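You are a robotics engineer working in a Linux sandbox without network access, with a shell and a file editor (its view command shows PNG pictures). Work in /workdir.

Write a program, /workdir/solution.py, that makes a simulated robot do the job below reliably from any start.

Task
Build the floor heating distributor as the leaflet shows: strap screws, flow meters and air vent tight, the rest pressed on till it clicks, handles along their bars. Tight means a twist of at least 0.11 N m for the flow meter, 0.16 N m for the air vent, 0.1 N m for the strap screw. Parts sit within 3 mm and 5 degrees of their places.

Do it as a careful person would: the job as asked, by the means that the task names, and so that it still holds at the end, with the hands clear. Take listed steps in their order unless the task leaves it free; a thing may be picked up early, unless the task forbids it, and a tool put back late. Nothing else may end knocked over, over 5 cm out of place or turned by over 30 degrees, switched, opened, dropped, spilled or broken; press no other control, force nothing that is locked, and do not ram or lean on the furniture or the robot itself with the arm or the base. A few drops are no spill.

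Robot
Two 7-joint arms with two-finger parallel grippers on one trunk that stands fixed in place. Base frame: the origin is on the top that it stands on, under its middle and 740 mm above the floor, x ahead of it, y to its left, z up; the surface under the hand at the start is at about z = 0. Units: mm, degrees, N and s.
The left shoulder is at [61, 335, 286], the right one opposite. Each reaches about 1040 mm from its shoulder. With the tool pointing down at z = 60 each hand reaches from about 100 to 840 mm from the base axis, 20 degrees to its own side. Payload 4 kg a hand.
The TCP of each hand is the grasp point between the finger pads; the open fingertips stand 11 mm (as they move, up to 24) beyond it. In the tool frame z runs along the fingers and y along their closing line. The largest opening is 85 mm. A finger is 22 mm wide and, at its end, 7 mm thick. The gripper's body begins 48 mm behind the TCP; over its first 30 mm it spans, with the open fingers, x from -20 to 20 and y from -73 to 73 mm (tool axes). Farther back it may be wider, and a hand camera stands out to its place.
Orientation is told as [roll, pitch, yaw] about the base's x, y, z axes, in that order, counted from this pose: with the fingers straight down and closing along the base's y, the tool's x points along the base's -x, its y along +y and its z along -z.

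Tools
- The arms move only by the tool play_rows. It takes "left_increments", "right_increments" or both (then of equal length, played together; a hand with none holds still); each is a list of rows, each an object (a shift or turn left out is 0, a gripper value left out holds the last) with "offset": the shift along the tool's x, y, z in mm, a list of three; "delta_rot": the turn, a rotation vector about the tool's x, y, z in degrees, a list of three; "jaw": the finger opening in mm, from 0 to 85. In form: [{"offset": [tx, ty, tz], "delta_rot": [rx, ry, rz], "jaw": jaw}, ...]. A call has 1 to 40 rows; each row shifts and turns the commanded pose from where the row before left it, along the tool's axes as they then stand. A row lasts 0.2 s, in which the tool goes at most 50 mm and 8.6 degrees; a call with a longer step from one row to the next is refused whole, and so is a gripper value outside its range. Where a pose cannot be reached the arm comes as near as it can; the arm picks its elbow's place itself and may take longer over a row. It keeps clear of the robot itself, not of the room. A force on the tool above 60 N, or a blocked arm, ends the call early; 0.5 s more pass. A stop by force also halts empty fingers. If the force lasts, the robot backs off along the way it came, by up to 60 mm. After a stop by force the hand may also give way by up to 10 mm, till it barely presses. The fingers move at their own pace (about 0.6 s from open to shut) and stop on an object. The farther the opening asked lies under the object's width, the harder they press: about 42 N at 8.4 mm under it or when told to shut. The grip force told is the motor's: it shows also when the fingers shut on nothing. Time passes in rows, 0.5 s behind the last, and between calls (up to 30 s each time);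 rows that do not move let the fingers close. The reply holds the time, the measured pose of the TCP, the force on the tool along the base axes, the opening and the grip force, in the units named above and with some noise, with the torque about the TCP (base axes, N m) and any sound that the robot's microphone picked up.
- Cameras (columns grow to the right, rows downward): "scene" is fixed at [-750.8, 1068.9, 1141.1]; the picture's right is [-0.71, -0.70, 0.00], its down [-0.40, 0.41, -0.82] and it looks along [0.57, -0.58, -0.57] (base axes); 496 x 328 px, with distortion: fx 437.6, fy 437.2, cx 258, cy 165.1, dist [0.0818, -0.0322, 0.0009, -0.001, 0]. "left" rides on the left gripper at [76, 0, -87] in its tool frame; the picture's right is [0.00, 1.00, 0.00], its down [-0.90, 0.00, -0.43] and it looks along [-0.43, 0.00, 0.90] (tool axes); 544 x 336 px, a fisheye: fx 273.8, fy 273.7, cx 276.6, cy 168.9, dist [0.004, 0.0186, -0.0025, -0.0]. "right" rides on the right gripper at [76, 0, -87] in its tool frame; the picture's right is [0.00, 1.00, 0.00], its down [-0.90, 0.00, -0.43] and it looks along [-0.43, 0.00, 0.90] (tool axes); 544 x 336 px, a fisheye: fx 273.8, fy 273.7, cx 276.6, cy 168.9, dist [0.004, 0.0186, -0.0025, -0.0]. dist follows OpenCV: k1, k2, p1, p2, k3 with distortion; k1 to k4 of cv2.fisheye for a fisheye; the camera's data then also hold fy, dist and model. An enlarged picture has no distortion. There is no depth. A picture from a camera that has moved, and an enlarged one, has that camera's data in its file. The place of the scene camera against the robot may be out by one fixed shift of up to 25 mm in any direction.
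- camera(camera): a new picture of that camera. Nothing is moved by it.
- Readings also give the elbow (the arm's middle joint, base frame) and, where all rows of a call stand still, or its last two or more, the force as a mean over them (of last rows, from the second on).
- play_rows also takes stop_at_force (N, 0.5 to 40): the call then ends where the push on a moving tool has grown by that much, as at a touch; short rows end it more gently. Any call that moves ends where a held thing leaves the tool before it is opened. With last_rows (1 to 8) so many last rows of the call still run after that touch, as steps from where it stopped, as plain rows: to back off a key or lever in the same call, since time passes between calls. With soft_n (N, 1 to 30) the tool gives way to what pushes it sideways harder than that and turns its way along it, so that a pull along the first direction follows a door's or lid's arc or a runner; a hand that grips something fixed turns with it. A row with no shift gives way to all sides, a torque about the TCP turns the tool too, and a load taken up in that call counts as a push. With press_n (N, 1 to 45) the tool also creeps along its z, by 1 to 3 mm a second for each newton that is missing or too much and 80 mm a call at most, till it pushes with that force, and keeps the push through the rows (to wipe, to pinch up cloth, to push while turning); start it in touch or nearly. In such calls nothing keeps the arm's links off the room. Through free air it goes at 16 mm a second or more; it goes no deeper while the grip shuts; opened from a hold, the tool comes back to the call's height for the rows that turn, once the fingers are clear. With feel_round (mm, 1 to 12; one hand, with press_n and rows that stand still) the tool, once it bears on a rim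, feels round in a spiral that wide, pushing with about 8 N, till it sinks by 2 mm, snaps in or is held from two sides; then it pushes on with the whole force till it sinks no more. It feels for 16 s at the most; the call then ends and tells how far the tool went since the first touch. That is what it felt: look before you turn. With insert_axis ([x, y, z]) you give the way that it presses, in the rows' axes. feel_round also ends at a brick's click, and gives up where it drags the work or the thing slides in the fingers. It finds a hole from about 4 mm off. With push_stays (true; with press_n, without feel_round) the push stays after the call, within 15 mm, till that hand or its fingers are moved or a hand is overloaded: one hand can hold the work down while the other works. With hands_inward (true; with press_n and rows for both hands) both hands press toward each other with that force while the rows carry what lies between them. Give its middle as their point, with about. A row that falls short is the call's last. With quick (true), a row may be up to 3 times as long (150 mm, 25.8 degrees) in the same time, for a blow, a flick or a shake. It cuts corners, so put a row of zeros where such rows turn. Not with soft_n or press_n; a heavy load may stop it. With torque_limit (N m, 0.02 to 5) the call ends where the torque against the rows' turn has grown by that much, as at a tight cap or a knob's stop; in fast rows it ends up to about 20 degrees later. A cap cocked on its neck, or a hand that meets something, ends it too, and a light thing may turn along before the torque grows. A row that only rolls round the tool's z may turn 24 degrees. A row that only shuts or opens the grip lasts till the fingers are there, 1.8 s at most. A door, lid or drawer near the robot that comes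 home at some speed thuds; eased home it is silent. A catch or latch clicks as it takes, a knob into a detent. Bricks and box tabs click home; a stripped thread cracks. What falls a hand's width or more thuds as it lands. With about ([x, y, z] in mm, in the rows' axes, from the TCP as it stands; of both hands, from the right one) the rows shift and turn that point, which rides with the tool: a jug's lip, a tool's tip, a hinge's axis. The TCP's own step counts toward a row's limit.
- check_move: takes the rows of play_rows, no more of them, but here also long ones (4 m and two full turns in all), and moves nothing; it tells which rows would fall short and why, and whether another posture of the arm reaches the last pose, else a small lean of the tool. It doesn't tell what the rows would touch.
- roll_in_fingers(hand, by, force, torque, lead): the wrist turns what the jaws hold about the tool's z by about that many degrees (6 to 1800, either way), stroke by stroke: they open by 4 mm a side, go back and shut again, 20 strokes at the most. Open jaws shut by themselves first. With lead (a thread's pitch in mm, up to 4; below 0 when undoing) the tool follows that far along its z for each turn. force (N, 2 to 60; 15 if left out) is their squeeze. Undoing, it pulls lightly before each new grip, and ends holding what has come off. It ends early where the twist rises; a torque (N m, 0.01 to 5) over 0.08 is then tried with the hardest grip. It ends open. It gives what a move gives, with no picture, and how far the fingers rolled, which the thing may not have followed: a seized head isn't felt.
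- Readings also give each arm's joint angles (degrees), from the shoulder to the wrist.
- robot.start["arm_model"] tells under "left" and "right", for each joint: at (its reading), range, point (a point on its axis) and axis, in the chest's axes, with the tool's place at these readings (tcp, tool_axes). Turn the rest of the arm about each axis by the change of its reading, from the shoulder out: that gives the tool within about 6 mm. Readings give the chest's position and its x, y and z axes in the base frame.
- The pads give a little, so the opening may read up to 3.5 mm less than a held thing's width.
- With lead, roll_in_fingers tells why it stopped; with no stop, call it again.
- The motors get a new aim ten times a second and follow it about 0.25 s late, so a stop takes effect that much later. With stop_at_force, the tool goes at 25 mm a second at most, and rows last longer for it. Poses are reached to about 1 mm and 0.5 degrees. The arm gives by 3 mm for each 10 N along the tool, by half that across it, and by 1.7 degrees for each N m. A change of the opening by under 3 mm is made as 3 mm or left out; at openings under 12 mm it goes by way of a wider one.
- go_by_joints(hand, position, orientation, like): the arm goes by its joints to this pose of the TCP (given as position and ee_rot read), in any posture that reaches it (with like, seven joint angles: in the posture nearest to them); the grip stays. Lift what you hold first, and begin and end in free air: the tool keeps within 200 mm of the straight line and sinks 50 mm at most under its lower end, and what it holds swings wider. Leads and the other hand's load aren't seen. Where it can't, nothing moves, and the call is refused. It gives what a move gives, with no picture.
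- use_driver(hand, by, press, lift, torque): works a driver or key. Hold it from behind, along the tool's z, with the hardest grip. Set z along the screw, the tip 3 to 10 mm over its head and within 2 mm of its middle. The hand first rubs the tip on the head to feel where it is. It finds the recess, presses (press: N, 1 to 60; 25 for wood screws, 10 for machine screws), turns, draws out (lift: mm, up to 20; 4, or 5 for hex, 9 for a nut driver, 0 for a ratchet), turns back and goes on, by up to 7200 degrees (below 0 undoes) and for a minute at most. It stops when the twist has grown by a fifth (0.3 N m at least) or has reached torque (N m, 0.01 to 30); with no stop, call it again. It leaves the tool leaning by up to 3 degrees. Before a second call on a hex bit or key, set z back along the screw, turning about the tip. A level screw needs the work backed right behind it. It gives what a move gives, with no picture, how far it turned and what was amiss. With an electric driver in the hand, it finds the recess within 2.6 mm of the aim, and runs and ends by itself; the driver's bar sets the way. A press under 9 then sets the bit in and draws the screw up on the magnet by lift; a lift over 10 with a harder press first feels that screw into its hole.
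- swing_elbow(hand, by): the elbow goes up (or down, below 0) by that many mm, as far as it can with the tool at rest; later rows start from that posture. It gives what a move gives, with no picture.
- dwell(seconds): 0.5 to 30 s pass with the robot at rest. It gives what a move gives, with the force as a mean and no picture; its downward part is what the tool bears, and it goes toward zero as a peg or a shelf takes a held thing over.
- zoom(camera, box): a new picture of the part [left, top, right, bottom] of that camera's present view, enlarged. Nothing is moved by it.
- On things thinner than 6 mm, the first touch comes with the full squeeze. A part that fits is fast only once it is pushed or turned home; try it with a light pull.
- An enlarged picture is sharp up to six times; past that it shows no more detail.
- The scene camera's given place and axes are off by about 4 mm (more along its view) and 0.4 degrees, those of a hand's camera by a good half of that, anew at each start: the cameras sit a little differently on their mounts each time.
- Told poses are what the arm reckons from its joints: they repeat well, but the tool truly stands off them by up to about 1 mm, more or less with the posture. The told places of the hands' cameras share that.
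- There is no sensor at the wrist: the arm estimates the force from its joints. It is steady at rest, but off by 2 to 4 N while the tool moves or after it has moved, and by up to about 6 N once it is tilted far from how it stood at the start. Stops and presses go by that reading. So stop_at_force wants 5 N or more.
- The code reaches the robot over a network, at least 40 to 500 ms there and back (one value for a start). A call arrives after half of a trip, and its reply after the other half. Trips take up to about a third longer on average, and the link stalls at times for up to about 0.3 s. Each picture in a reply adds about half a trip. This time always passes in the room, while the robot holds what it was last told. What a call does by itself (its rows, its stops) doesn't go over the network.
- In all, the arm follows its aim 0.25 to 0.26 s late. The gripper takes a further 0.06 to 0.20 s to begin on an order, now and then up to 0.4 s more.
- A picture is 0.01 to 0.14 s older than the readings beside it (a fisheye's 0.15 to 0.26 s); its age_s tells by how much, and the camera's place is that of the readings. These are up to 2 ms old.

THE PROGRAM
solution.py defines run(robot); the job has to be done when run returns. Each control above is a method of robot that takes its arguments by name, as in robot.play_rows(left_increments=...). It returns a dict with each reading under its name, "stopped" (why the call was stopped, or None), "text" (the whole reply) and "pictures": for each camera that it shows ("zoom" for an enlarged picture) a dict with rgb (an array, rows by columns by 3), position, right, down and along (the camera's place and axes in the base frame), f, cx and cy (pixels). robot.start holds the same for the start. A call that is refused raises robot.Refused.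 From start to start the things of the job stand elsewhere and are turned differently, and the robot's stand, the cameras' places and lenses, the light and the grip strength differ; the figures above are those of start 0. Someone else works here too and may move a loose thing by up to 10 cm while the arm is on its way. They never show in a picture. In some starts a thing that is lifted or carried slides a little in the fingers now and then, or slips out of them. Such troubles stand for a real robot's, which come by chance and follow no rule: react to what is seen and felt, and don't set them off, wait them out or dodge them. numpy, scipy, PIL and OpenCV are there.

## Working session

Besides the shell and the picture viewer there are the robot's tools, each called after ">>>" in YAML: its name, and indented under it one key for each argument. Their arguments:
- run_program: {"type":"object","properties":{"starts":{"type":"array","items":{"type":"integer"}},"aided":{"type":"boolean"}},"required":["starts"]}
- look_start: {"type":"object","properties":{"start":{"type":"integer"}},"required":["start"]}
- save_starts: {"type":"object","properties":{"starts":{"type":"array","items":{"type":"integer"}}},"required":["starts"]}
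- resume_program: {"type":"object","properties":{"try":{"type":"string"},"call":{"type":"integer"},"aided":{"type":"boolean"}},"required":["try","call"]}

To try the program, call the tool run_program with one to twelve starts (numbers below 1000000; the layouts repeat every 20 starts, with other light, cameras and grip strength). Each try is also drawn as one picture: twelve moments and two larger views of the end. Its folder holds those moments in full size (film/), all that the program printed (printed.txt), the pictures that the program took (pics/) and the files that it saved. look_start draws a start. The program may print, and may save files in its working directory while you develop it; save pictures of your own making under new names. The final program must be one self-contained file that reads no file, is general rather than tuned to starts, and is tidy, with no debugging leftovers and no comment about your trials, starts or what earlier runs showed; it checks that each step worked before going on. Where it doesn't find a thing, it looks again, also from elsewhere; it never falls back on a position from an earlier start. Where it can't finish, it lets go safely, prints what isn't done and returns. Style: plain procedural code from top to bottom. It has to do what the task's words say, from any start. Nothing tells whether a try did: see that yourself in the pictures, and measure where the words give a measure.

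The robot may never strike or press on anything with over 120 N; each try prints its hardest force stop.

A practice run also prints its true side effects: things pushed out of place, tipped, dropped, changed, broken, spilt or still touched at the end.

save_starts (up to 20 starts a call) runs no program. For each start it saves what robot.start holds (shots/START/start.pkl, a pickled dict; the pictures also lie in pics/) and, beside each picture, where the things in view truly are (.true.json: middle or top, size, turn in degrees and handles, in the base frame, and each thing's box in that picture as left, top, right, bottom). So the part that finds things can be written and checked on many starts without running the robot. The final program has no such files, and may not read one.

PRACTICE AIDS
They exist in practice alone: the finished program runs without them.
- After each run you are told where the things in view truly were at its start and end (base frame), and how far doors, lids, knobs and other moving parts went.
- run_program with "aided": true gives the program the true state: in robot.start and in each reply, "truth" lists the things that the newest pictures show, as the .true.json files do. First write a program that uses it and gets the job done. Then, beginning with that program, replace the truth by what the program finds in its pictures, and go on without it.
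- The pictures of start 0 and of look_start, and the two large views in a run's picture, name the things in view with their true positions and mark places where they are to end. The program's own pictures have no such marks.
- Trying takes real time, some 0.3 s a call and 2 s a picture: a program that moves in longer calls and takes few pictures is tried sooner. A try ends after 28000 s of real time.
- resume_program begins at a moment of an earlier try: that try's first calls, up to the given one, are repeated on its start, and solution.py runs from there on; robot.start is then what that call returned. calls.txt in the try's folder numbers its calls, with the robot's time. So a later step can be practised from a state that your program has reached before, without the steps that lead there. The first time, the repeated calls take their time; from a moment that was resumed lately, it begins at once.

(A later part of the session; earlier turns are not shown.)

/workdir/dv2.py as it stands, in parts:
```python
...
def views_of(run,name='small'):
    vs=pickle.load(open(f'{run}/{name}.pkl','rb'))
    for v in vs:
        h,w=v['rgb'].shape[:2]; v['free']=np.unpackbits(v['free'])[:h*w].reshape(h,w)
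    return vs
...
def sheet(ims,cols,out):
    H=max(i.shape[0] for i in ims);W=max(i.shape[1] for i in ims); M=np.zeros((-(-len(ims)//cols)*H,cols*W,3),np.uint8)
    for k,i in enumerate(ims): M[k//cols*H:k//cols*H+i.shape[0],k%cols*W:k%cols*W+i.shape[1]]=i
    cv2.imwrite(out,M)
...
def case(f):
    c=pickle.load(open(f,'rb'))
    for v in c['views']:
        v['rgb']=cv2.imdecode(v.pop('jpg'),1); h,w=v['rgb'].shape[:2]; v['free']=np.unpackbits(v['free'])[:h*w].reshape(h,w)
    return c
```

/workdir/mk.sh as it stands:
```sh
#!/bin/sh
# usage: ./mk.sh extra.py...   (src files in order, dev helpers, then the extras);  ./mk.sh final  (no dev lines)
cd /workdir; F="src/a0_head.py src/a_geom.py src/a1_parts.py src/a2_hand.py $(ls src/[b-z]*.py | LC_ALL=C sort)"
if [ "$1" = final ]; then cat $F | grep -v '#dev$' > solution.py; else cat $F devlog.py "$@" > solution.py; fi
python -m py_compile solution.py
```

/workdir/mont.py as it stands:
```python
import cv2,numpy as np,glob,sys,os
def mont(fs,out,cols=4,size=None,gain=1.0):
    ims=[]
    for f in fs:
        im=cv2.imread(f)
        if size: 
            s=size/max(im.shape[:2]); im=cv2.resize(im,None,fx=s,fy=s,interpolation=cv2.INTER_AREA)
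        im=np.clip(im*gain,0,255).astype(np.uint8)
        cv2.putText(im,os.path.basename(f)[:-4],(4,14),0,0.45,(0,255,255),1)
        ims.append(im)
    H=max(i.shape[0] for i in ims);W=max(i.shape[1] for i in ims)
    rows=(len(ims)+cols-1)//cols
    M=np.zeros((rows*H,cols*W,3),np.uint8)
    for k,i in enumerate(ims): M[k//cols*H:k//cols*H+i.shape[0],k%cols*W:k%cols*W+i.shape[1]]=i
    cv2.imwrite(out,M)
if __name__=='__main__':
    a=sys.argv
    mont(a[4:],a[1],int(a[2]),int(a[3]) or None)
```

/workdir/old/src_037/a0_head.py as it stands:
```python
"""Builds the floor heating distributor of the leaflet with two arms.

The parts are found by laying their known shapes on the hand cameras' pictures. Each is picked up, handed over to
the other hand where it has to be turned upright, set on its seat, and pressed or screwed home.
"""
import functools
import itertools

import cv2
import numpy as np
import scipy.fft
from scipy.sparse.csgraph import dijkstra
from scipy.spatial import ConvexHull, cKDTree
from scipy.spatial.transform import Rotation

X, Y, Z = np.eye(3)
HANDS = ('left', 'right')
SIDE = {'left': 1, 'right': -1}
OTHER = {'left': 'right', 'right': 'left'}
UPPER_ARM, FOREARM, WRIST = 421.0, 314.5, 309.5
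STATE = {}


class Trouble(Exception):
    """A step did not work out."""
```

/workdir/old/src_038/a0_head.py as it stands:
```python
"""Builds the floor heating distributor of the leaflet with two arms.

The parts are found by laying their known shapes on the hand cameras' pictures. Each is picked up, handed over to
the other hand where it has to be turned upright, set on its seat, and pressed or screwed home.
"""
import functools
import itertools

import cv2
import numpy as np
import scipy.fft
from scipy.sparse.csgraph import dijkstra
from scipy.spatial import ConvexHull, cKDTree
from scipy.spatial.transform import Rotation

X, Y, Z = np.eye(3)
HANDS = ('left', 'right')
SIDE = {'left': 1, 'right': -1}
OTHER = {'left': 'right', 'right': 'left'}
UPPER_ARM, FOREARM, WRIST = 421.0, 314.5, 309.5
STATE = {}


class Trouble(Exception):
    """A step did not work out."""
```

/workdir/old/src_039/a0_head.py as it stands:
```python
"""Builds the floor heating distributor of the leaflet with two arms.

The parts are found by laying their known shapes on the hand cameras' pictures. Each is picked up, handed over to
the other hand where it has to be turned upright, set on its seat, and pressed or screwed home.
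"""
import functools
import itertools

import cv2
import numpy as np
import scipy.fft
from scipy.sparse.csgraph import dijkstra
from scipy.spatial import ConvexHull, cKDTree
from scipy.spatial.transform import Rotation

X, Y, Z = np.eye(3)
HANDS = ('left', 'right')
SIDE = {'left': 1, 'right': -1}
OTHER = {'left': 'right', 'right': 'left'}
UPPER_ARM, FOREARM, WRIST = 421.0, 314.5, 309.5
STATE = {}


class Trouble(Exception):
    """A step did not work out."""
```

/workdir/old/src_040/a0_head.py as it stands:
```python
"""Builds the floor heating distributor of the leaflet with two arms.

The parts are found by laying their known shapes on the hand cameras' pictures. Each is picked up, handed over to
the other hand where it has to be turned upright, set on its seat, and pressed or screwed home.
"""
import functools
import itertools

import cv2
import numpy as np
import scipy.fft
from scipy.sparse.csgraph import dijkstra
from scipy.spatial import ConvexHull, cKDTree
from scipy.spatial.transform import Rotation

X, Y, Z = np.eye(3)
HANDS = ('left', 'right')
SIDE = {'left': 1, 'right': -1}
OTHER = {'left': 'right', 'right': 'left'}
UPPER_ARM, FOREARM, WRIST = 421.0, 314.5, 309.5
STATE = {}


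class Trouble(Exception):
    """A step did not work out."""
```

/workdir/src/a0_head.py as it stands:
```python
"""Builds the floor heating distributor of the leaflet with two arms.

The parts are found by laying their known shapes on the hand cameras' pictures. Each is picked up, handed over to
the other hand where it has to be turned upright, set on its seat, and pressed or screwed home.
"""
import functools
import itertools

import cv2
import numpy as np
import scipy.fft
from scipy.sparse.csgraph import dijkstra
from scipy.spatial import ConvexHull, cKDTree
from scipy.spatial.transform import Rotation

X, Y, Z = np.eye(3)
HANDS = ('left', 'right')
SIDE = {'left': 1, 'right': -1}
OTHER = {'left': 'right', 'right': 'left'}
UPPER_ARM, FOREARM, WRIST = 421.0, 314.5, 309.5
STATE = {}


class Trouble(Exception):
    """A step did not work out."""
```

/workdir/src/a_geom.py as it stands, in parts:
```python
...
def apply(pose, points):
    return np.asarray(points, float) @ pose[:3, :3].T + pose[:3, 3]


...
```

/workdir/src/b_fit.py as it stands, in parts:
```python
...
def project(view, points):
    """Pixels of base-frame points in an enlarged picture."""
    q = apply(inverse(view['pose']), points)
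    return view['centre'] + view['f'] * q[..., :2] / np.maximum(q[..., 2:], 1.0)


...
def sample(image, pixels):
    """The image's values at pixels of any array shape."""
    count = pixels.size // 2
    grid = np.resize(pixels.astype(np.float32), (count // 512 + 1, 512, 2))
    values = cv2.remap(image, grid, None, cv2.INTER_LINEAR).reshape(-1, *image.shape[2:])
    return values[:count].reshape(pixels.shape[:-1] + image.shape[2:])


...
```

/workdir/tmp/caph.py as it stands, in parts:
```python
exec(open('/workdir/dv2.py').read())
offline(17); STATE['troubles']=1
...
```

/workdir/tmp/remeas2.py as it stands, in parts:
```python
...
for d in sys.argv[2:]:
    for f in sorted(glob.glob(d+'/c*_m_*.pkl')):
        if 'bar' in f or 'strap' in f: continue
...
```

```bash
cd /workdir; cat runs/039*/log.txt runs/040*/log.txt | grep "> roll_in" | sed 's/^[^>]*> roll_in_fingers //; s/.hand.: .[a-z]*., //; s/rolled: -\?[0-9.]*/rolled: N/' | sort | uniq -c | sort -rn | cut -c1-330 | head -24; grep -h -A12 "down screw" runs/040_start402/log.txt | cut -c1-260 | head -16
```

```text
     63 {'by': 200, 'force': 30, 'lead': 0.05, 'torque': 0.165} fingers rolled: N | strokes: 2 | stopped: the twist at the wrist rose to the torque asked for
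     61 {'by': 720, 'force': 30, 'lead': 0.05, 'torque': 0.165} fingers rolled: N | strokes: 5
     59 {'by': 720, 'force': 30, 'lead': 0.05, 'torque': 0.165} fingers rolled: N | strokes: 4 | stopped: the twist at the wrist rose to the torque asked for
     46 {'by': 200, 'force': 30, 'lead': 0.05, 'torque': 0.15000000000000002} fingers rolled: N | strokes: 2 | stopped: the twist at the wrist rose to the torque asked for
     37 {'by': 720, 'force': 30, 'lead': 0.05, 'torque': 0.15000000000000002} fingers rolled: N | strokes: 5
     34 {'by': 720, 'force': 30, 'lead': 0.05, 'torque': 0.15000000000000002} fingers rolled: N | strokes: 7
     22 {'by': 720, 'force': 30, 'lead': 0.05, 'torque': 0.24} fingers rolled: N | strokes: 5
     20 {'by': 720, 'force': 30, 'lead': 0.05, 'torque': 0.15000000000000002} fingers rolled: N | strokes: 6
     20 {'by': 200, 'force': 30, 'lead': 0.05, 'torque': 0.24} fingers rolled: N | strokes: 2 | stopped: the twist at the wrist rose to the torque asked for
     19 {'by': 720, 'force': 30, 'lead': 0.05, 'torque': 0.24} fingers rolled: N | strokes: 4 | stopped: the twist at the wrist rose to the torque asked for
     17 {'by': 720, 'force': 30, 'lead': 0.05, 'torque': 0.15000000000000002} fingers rolled: N | strokes: 3 | stopped: the twist at the wrist rose to the torque asked for
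     15 {'by': 720, 'force': 30, 'lead': 0.05, 'torque': 0.15000000000000002} fingers rolled: N | strokes: 8
     11 {'by': 720, 'force': 30, 'lead': 0.05, 'torque': 0.15000000000000002} fingers rolled: N | strokes: 9
      9 {'by': 720, 'force': 30, 'lead': 0.05, 'torque': 0.15000000000000002} fingers rolled: N | strokes: 4 | stopped: the twist at the wrist rose to the torque asked for
      6 {'by': 720, 'force': 30, 'lead': 0.05, 'torque': 0.15000000000000002} fingers rolled: N | strokes: 6 | stopped: the twist at the wrist rose to the torque asked for
      4 {'by': 720, 'force': 30, 'lead': 0.05, 'torque': 0.165} fingers rolled: N | strokes: 5 | stopped: the twist at the wrist rose to the torque asked for
      4 {'by': 720, 'force': 30, 'lead': 0.05, 'torque': 0.15000000000000002} fingers rolled: N | strokes: 7 | stopped: the twist at the wrist rose to the torque asked for
      4 {'by': 720, 'force': 30, 'lead': 0.05, 'torque': 0.15000000000000002} fingers rolled: N | strokes: 5 | stopped: the twist at the wrist rose to the torque asked for
      4 {'by': 720, 'force': 30, 'lead': 0.05, 'torque': 0.15000000000000002} fingers rolled: N | strokes: 2 | stopped: the twist at the wrist rose to the torque asked for
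      3 {'by': 720, 'force': 30, 'lead': 0.05, 'torque': 0.24} fingers rolled: N | strokes: 6
      3 {'by': 200, 'force': 30, 'lead': 0.05, 'torque': 0.15000000000000002} fingers rolled: N | strokes: 5 | stopped: the twist at the wrist rose to the torque asked for
      2 {'by': 720, 'force': 30, 'lead': 0.05, 'torque': 0.165} fingers rolled: N | strokes: 6
      2 {'by': 200, 'force': 30, 'lead': 0.05, 'torque': 0.15000000000000002} fingers rolled: N | strokes: 4 | stopped: the twist at the wrist rose to the torque asked for
      2 {'by': 200, 'force': 30, 'lead': 0.05, 'torque': 0.15000000000000002} fingers rolled: N | strokes: 1 | stopped: the grip shut on nothing
764 #450   down screw [0.1, -0.3, 5.7]
768 #452     > play_rows {'stop_at_force': 5} stopped in row 7 (left hand): touch
768 #452   peck 0 27 [1.5, 0.0, 0.9]
772 #456     > play_rows {'stop_at_force': 5} stopped in row 3 (left hand): touch
772 #456   floor -0.6
836 #460     > roll_in_fingers {'hand': 'left', 'by': 720, 'force': 30, 'lead': 0.05, 'torque': 0.15000000000000002} fingers rolled: 670.0 | strokes: 7
836 #460   roll 0.2 [1.6, -0.7, -0.7] 0.0 16.4
920 #464     > roll_in_fingers {'hand': 'left', 'by': 720, 'force': 30, 'lead': 0.05, 'torque': 0.15000000000000002} fingers rolled: 708.0 | strokes: 7
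920 #464   roll 0.2 [0.9, -0.5, -0.3] 0.1 16.4
994 #466     > roll_in_fingers {'hand': 'left', 'by': 720, 'force': 30, 'lead': 0.05, 'torque': 0.15000000000000002} fingers rolled: 639.0 | strokes: 7 | stopped: the twist at the wrist rose to the torque asked for
994 #466   roll -0.1 [1.1, -0.5, -0.4] 0.0 17.2
1008 #470     > roll_in_fingers {'hand': 'left', 'by': 200, 'force': 30, 'lead': 0.05, 'torque': 0.15000000000000002} fingers rolled: 2.0 | strokes: 2 | stopped: the twist at the wrist rose to the torque asked for
1008 #470   roll -0.2 [0.2, 0.8, -0.2] 0.1 16.0
--
1098 #521   down screw [1.4, -0.6, 1.0]
1102 #525     > play_rows {'stop_at_force': 5} stopped in row 3 (right hand): touch
```

```bash
cd /workdir; ls runs | head -20; ls runs/003*/ runs/003*/pics | head -40; ls tmp/*leaf* pics 2>/dev/null | head
```

```text
002_start1
003_start0
004_start0
005_start0
006_start0
007_start0
008_start0
009_start0
010_start0
011_start0
012_start0
013_start0
014_start0
015_start0
016_start0
017_start0
018_start0
019_start0
020_start0
021_start0
runs/003_start0/:
calls.txt
film
film.png
pics
printed.txt
solution.py

runs/003_start0/pics:
000_left.json
000_left.png
000_right.json
000_right.png
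000_scene.json
000_scene.png
002_right.json
002_right.png
003_zoom.json
003_zoom.png
004_zoom.json
004_zoom.png
005_zoom.json
005_zoom.png
006_zoom.json
006_zoom.png
007_zoom.json
007_zoom.png
008_zoom.json
008_zoom.png
009_zoom.json
009_zoom.png
010_zoom.json
010_zoom.png
011_zoom.json
011_zoom.png
pics:
```

```bash
cd /workdir; python mont.py tmp/o.png 3 520 runs/003_start0/pics/00[3-9]_zoom.png runs/003_start0/pics/01[01]_zoom.png
```

```text
(no output)
```

View /workdir/tmp/o.png

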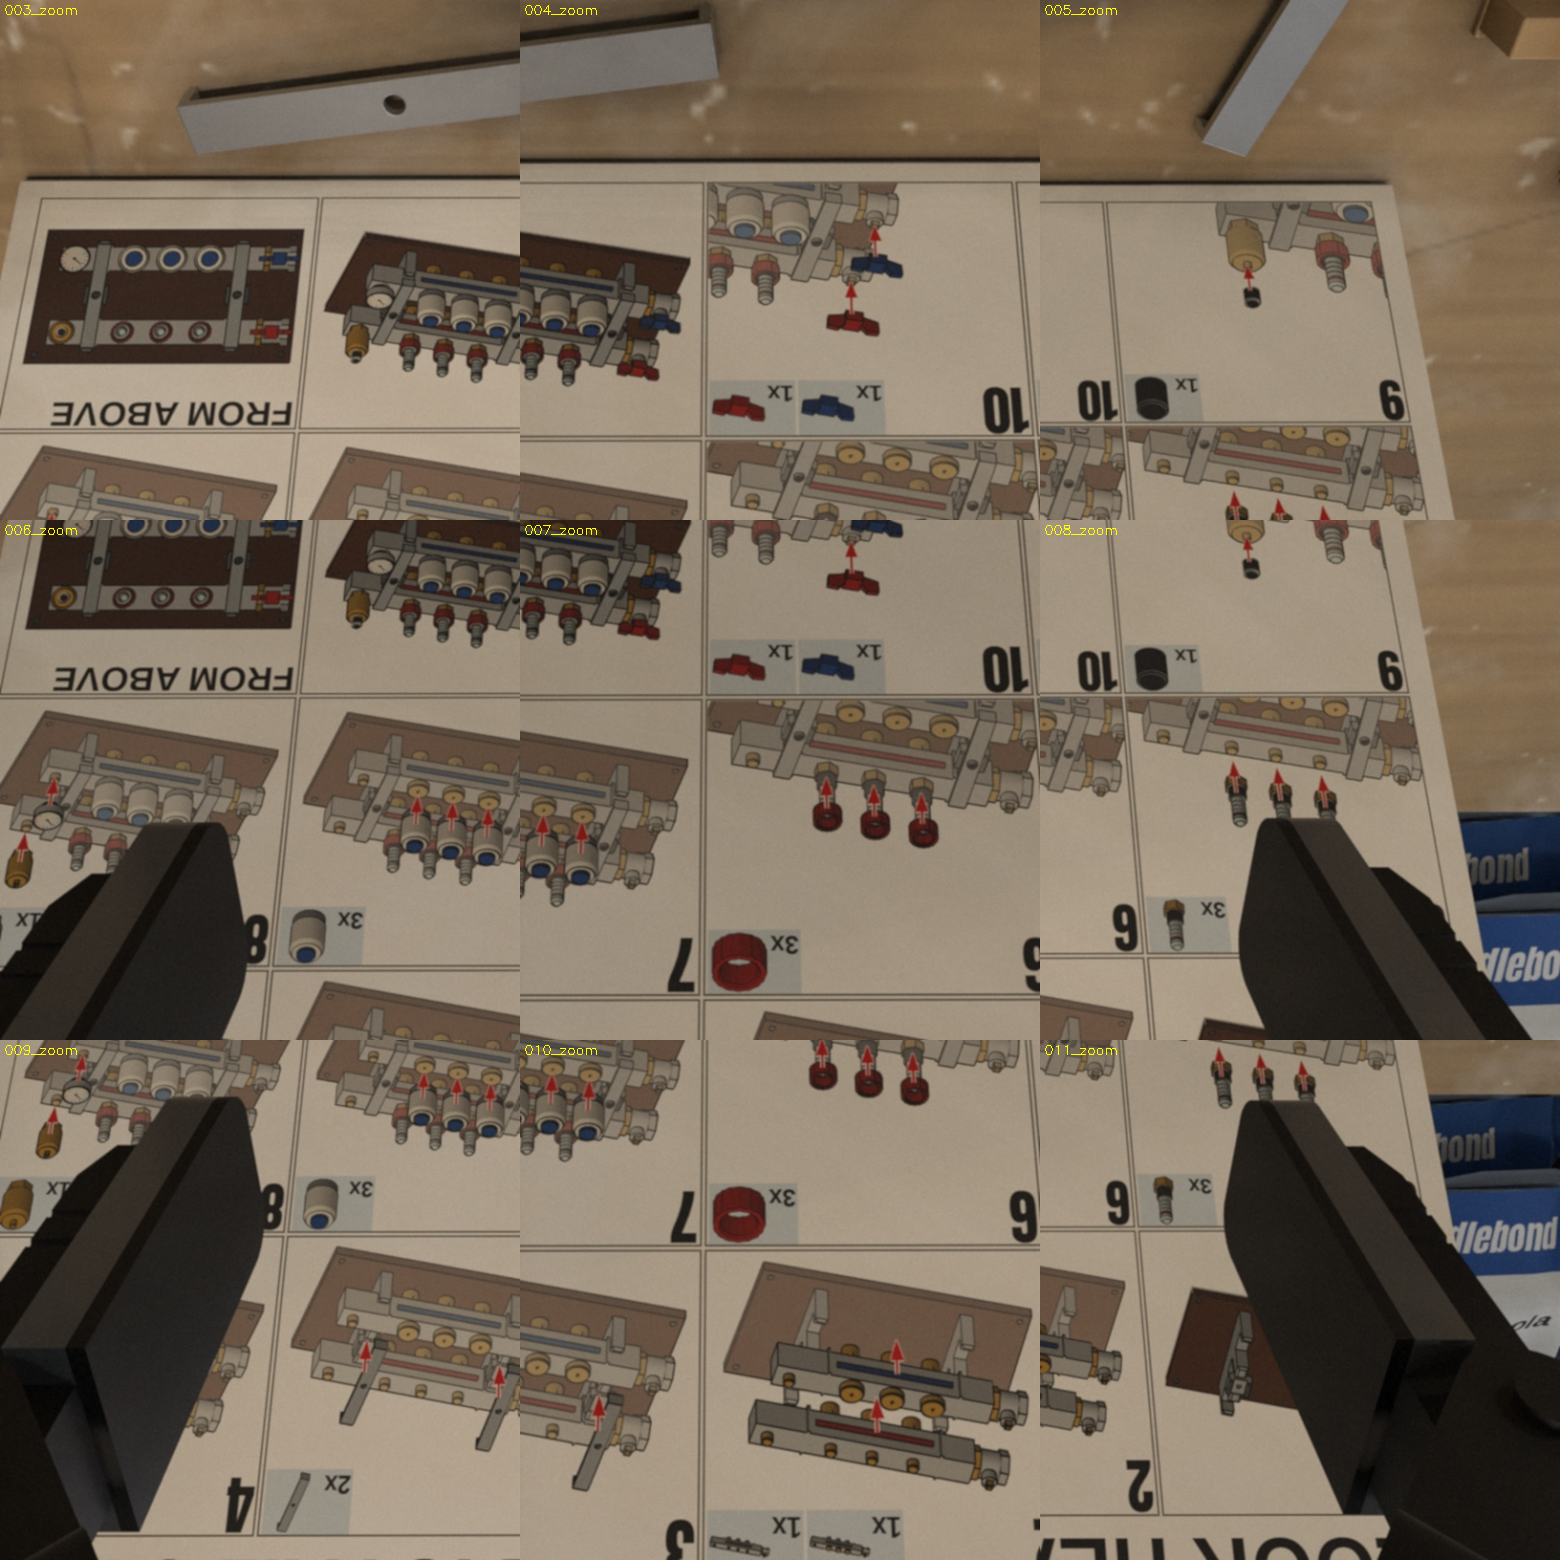

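```bash
cd /workdir; cat > tmp/leaf.py <<'E'
exec(open('/workdir/dv2.py').read())
ims={}
for d in sorted(glob.glob('runs/039_*')+glob.glob('runs/040_*')):
    k=int(d.split('start')[1])%20
    if k in ims and k!=0: continue
    c=case(sorted(glob.glob(d+'/c*_m_*.pkl'))[0]); L=[t for t in c['others'] if t['kind']=='leaflet'][0]['pose']
    s,y=np.meshgrid(np.linspace(0.33,0,110),np.linspace(10,-210,250),indexing='ij')
    P=apply(L,np.dstack([151*s,y,266*s]))
    vs=views_of(d,'wide'); best=max(vs,key=lambda v:(sample(v['free'],project(v,P))>0).mean()+1e-4*(L[0,3]-v['pose'][0,3]))
    im=sample(best['rgb'],project(best,P))[...,::-1]; im=np.clip(im*(200/np.percentile(im,85)),0,255).astype(np.uint8).copy(); cv2.putText(im,str(k),(2,14),0,0.5,(0,0,255)); ims[k]=im
sheet([ims[k] for k in sorted(ims)],5,'tmp/o.png')
E
python tmp/leaf.py
```

```text
(no output)
```

View /workdir/tmp/o.png

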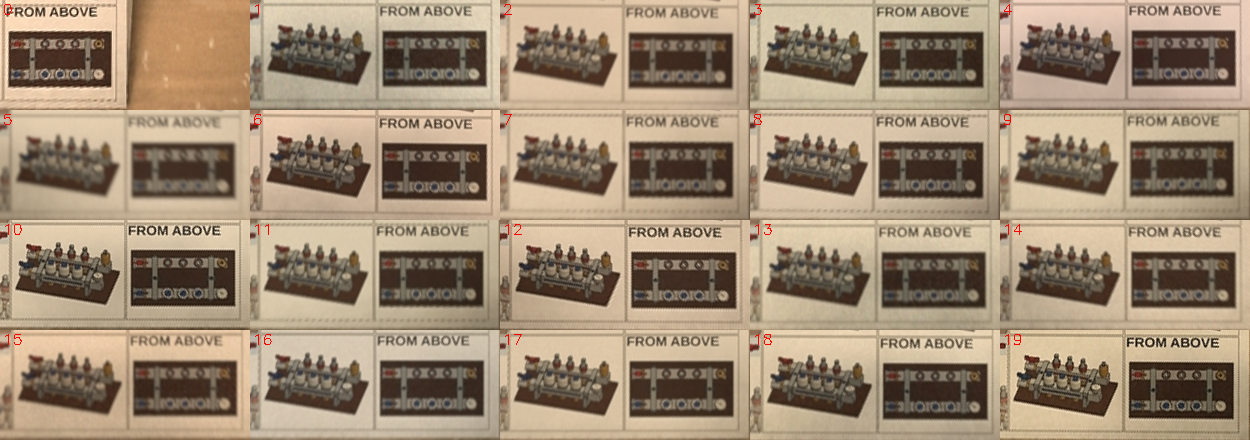

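```bash
cd /workdir; ./mk.sh; rm -rf old/src_046; cp -r src old/src_046; df -h /workdir | tail -1
```

```text
/dev/vda        252G   14G   68G  17% /
```

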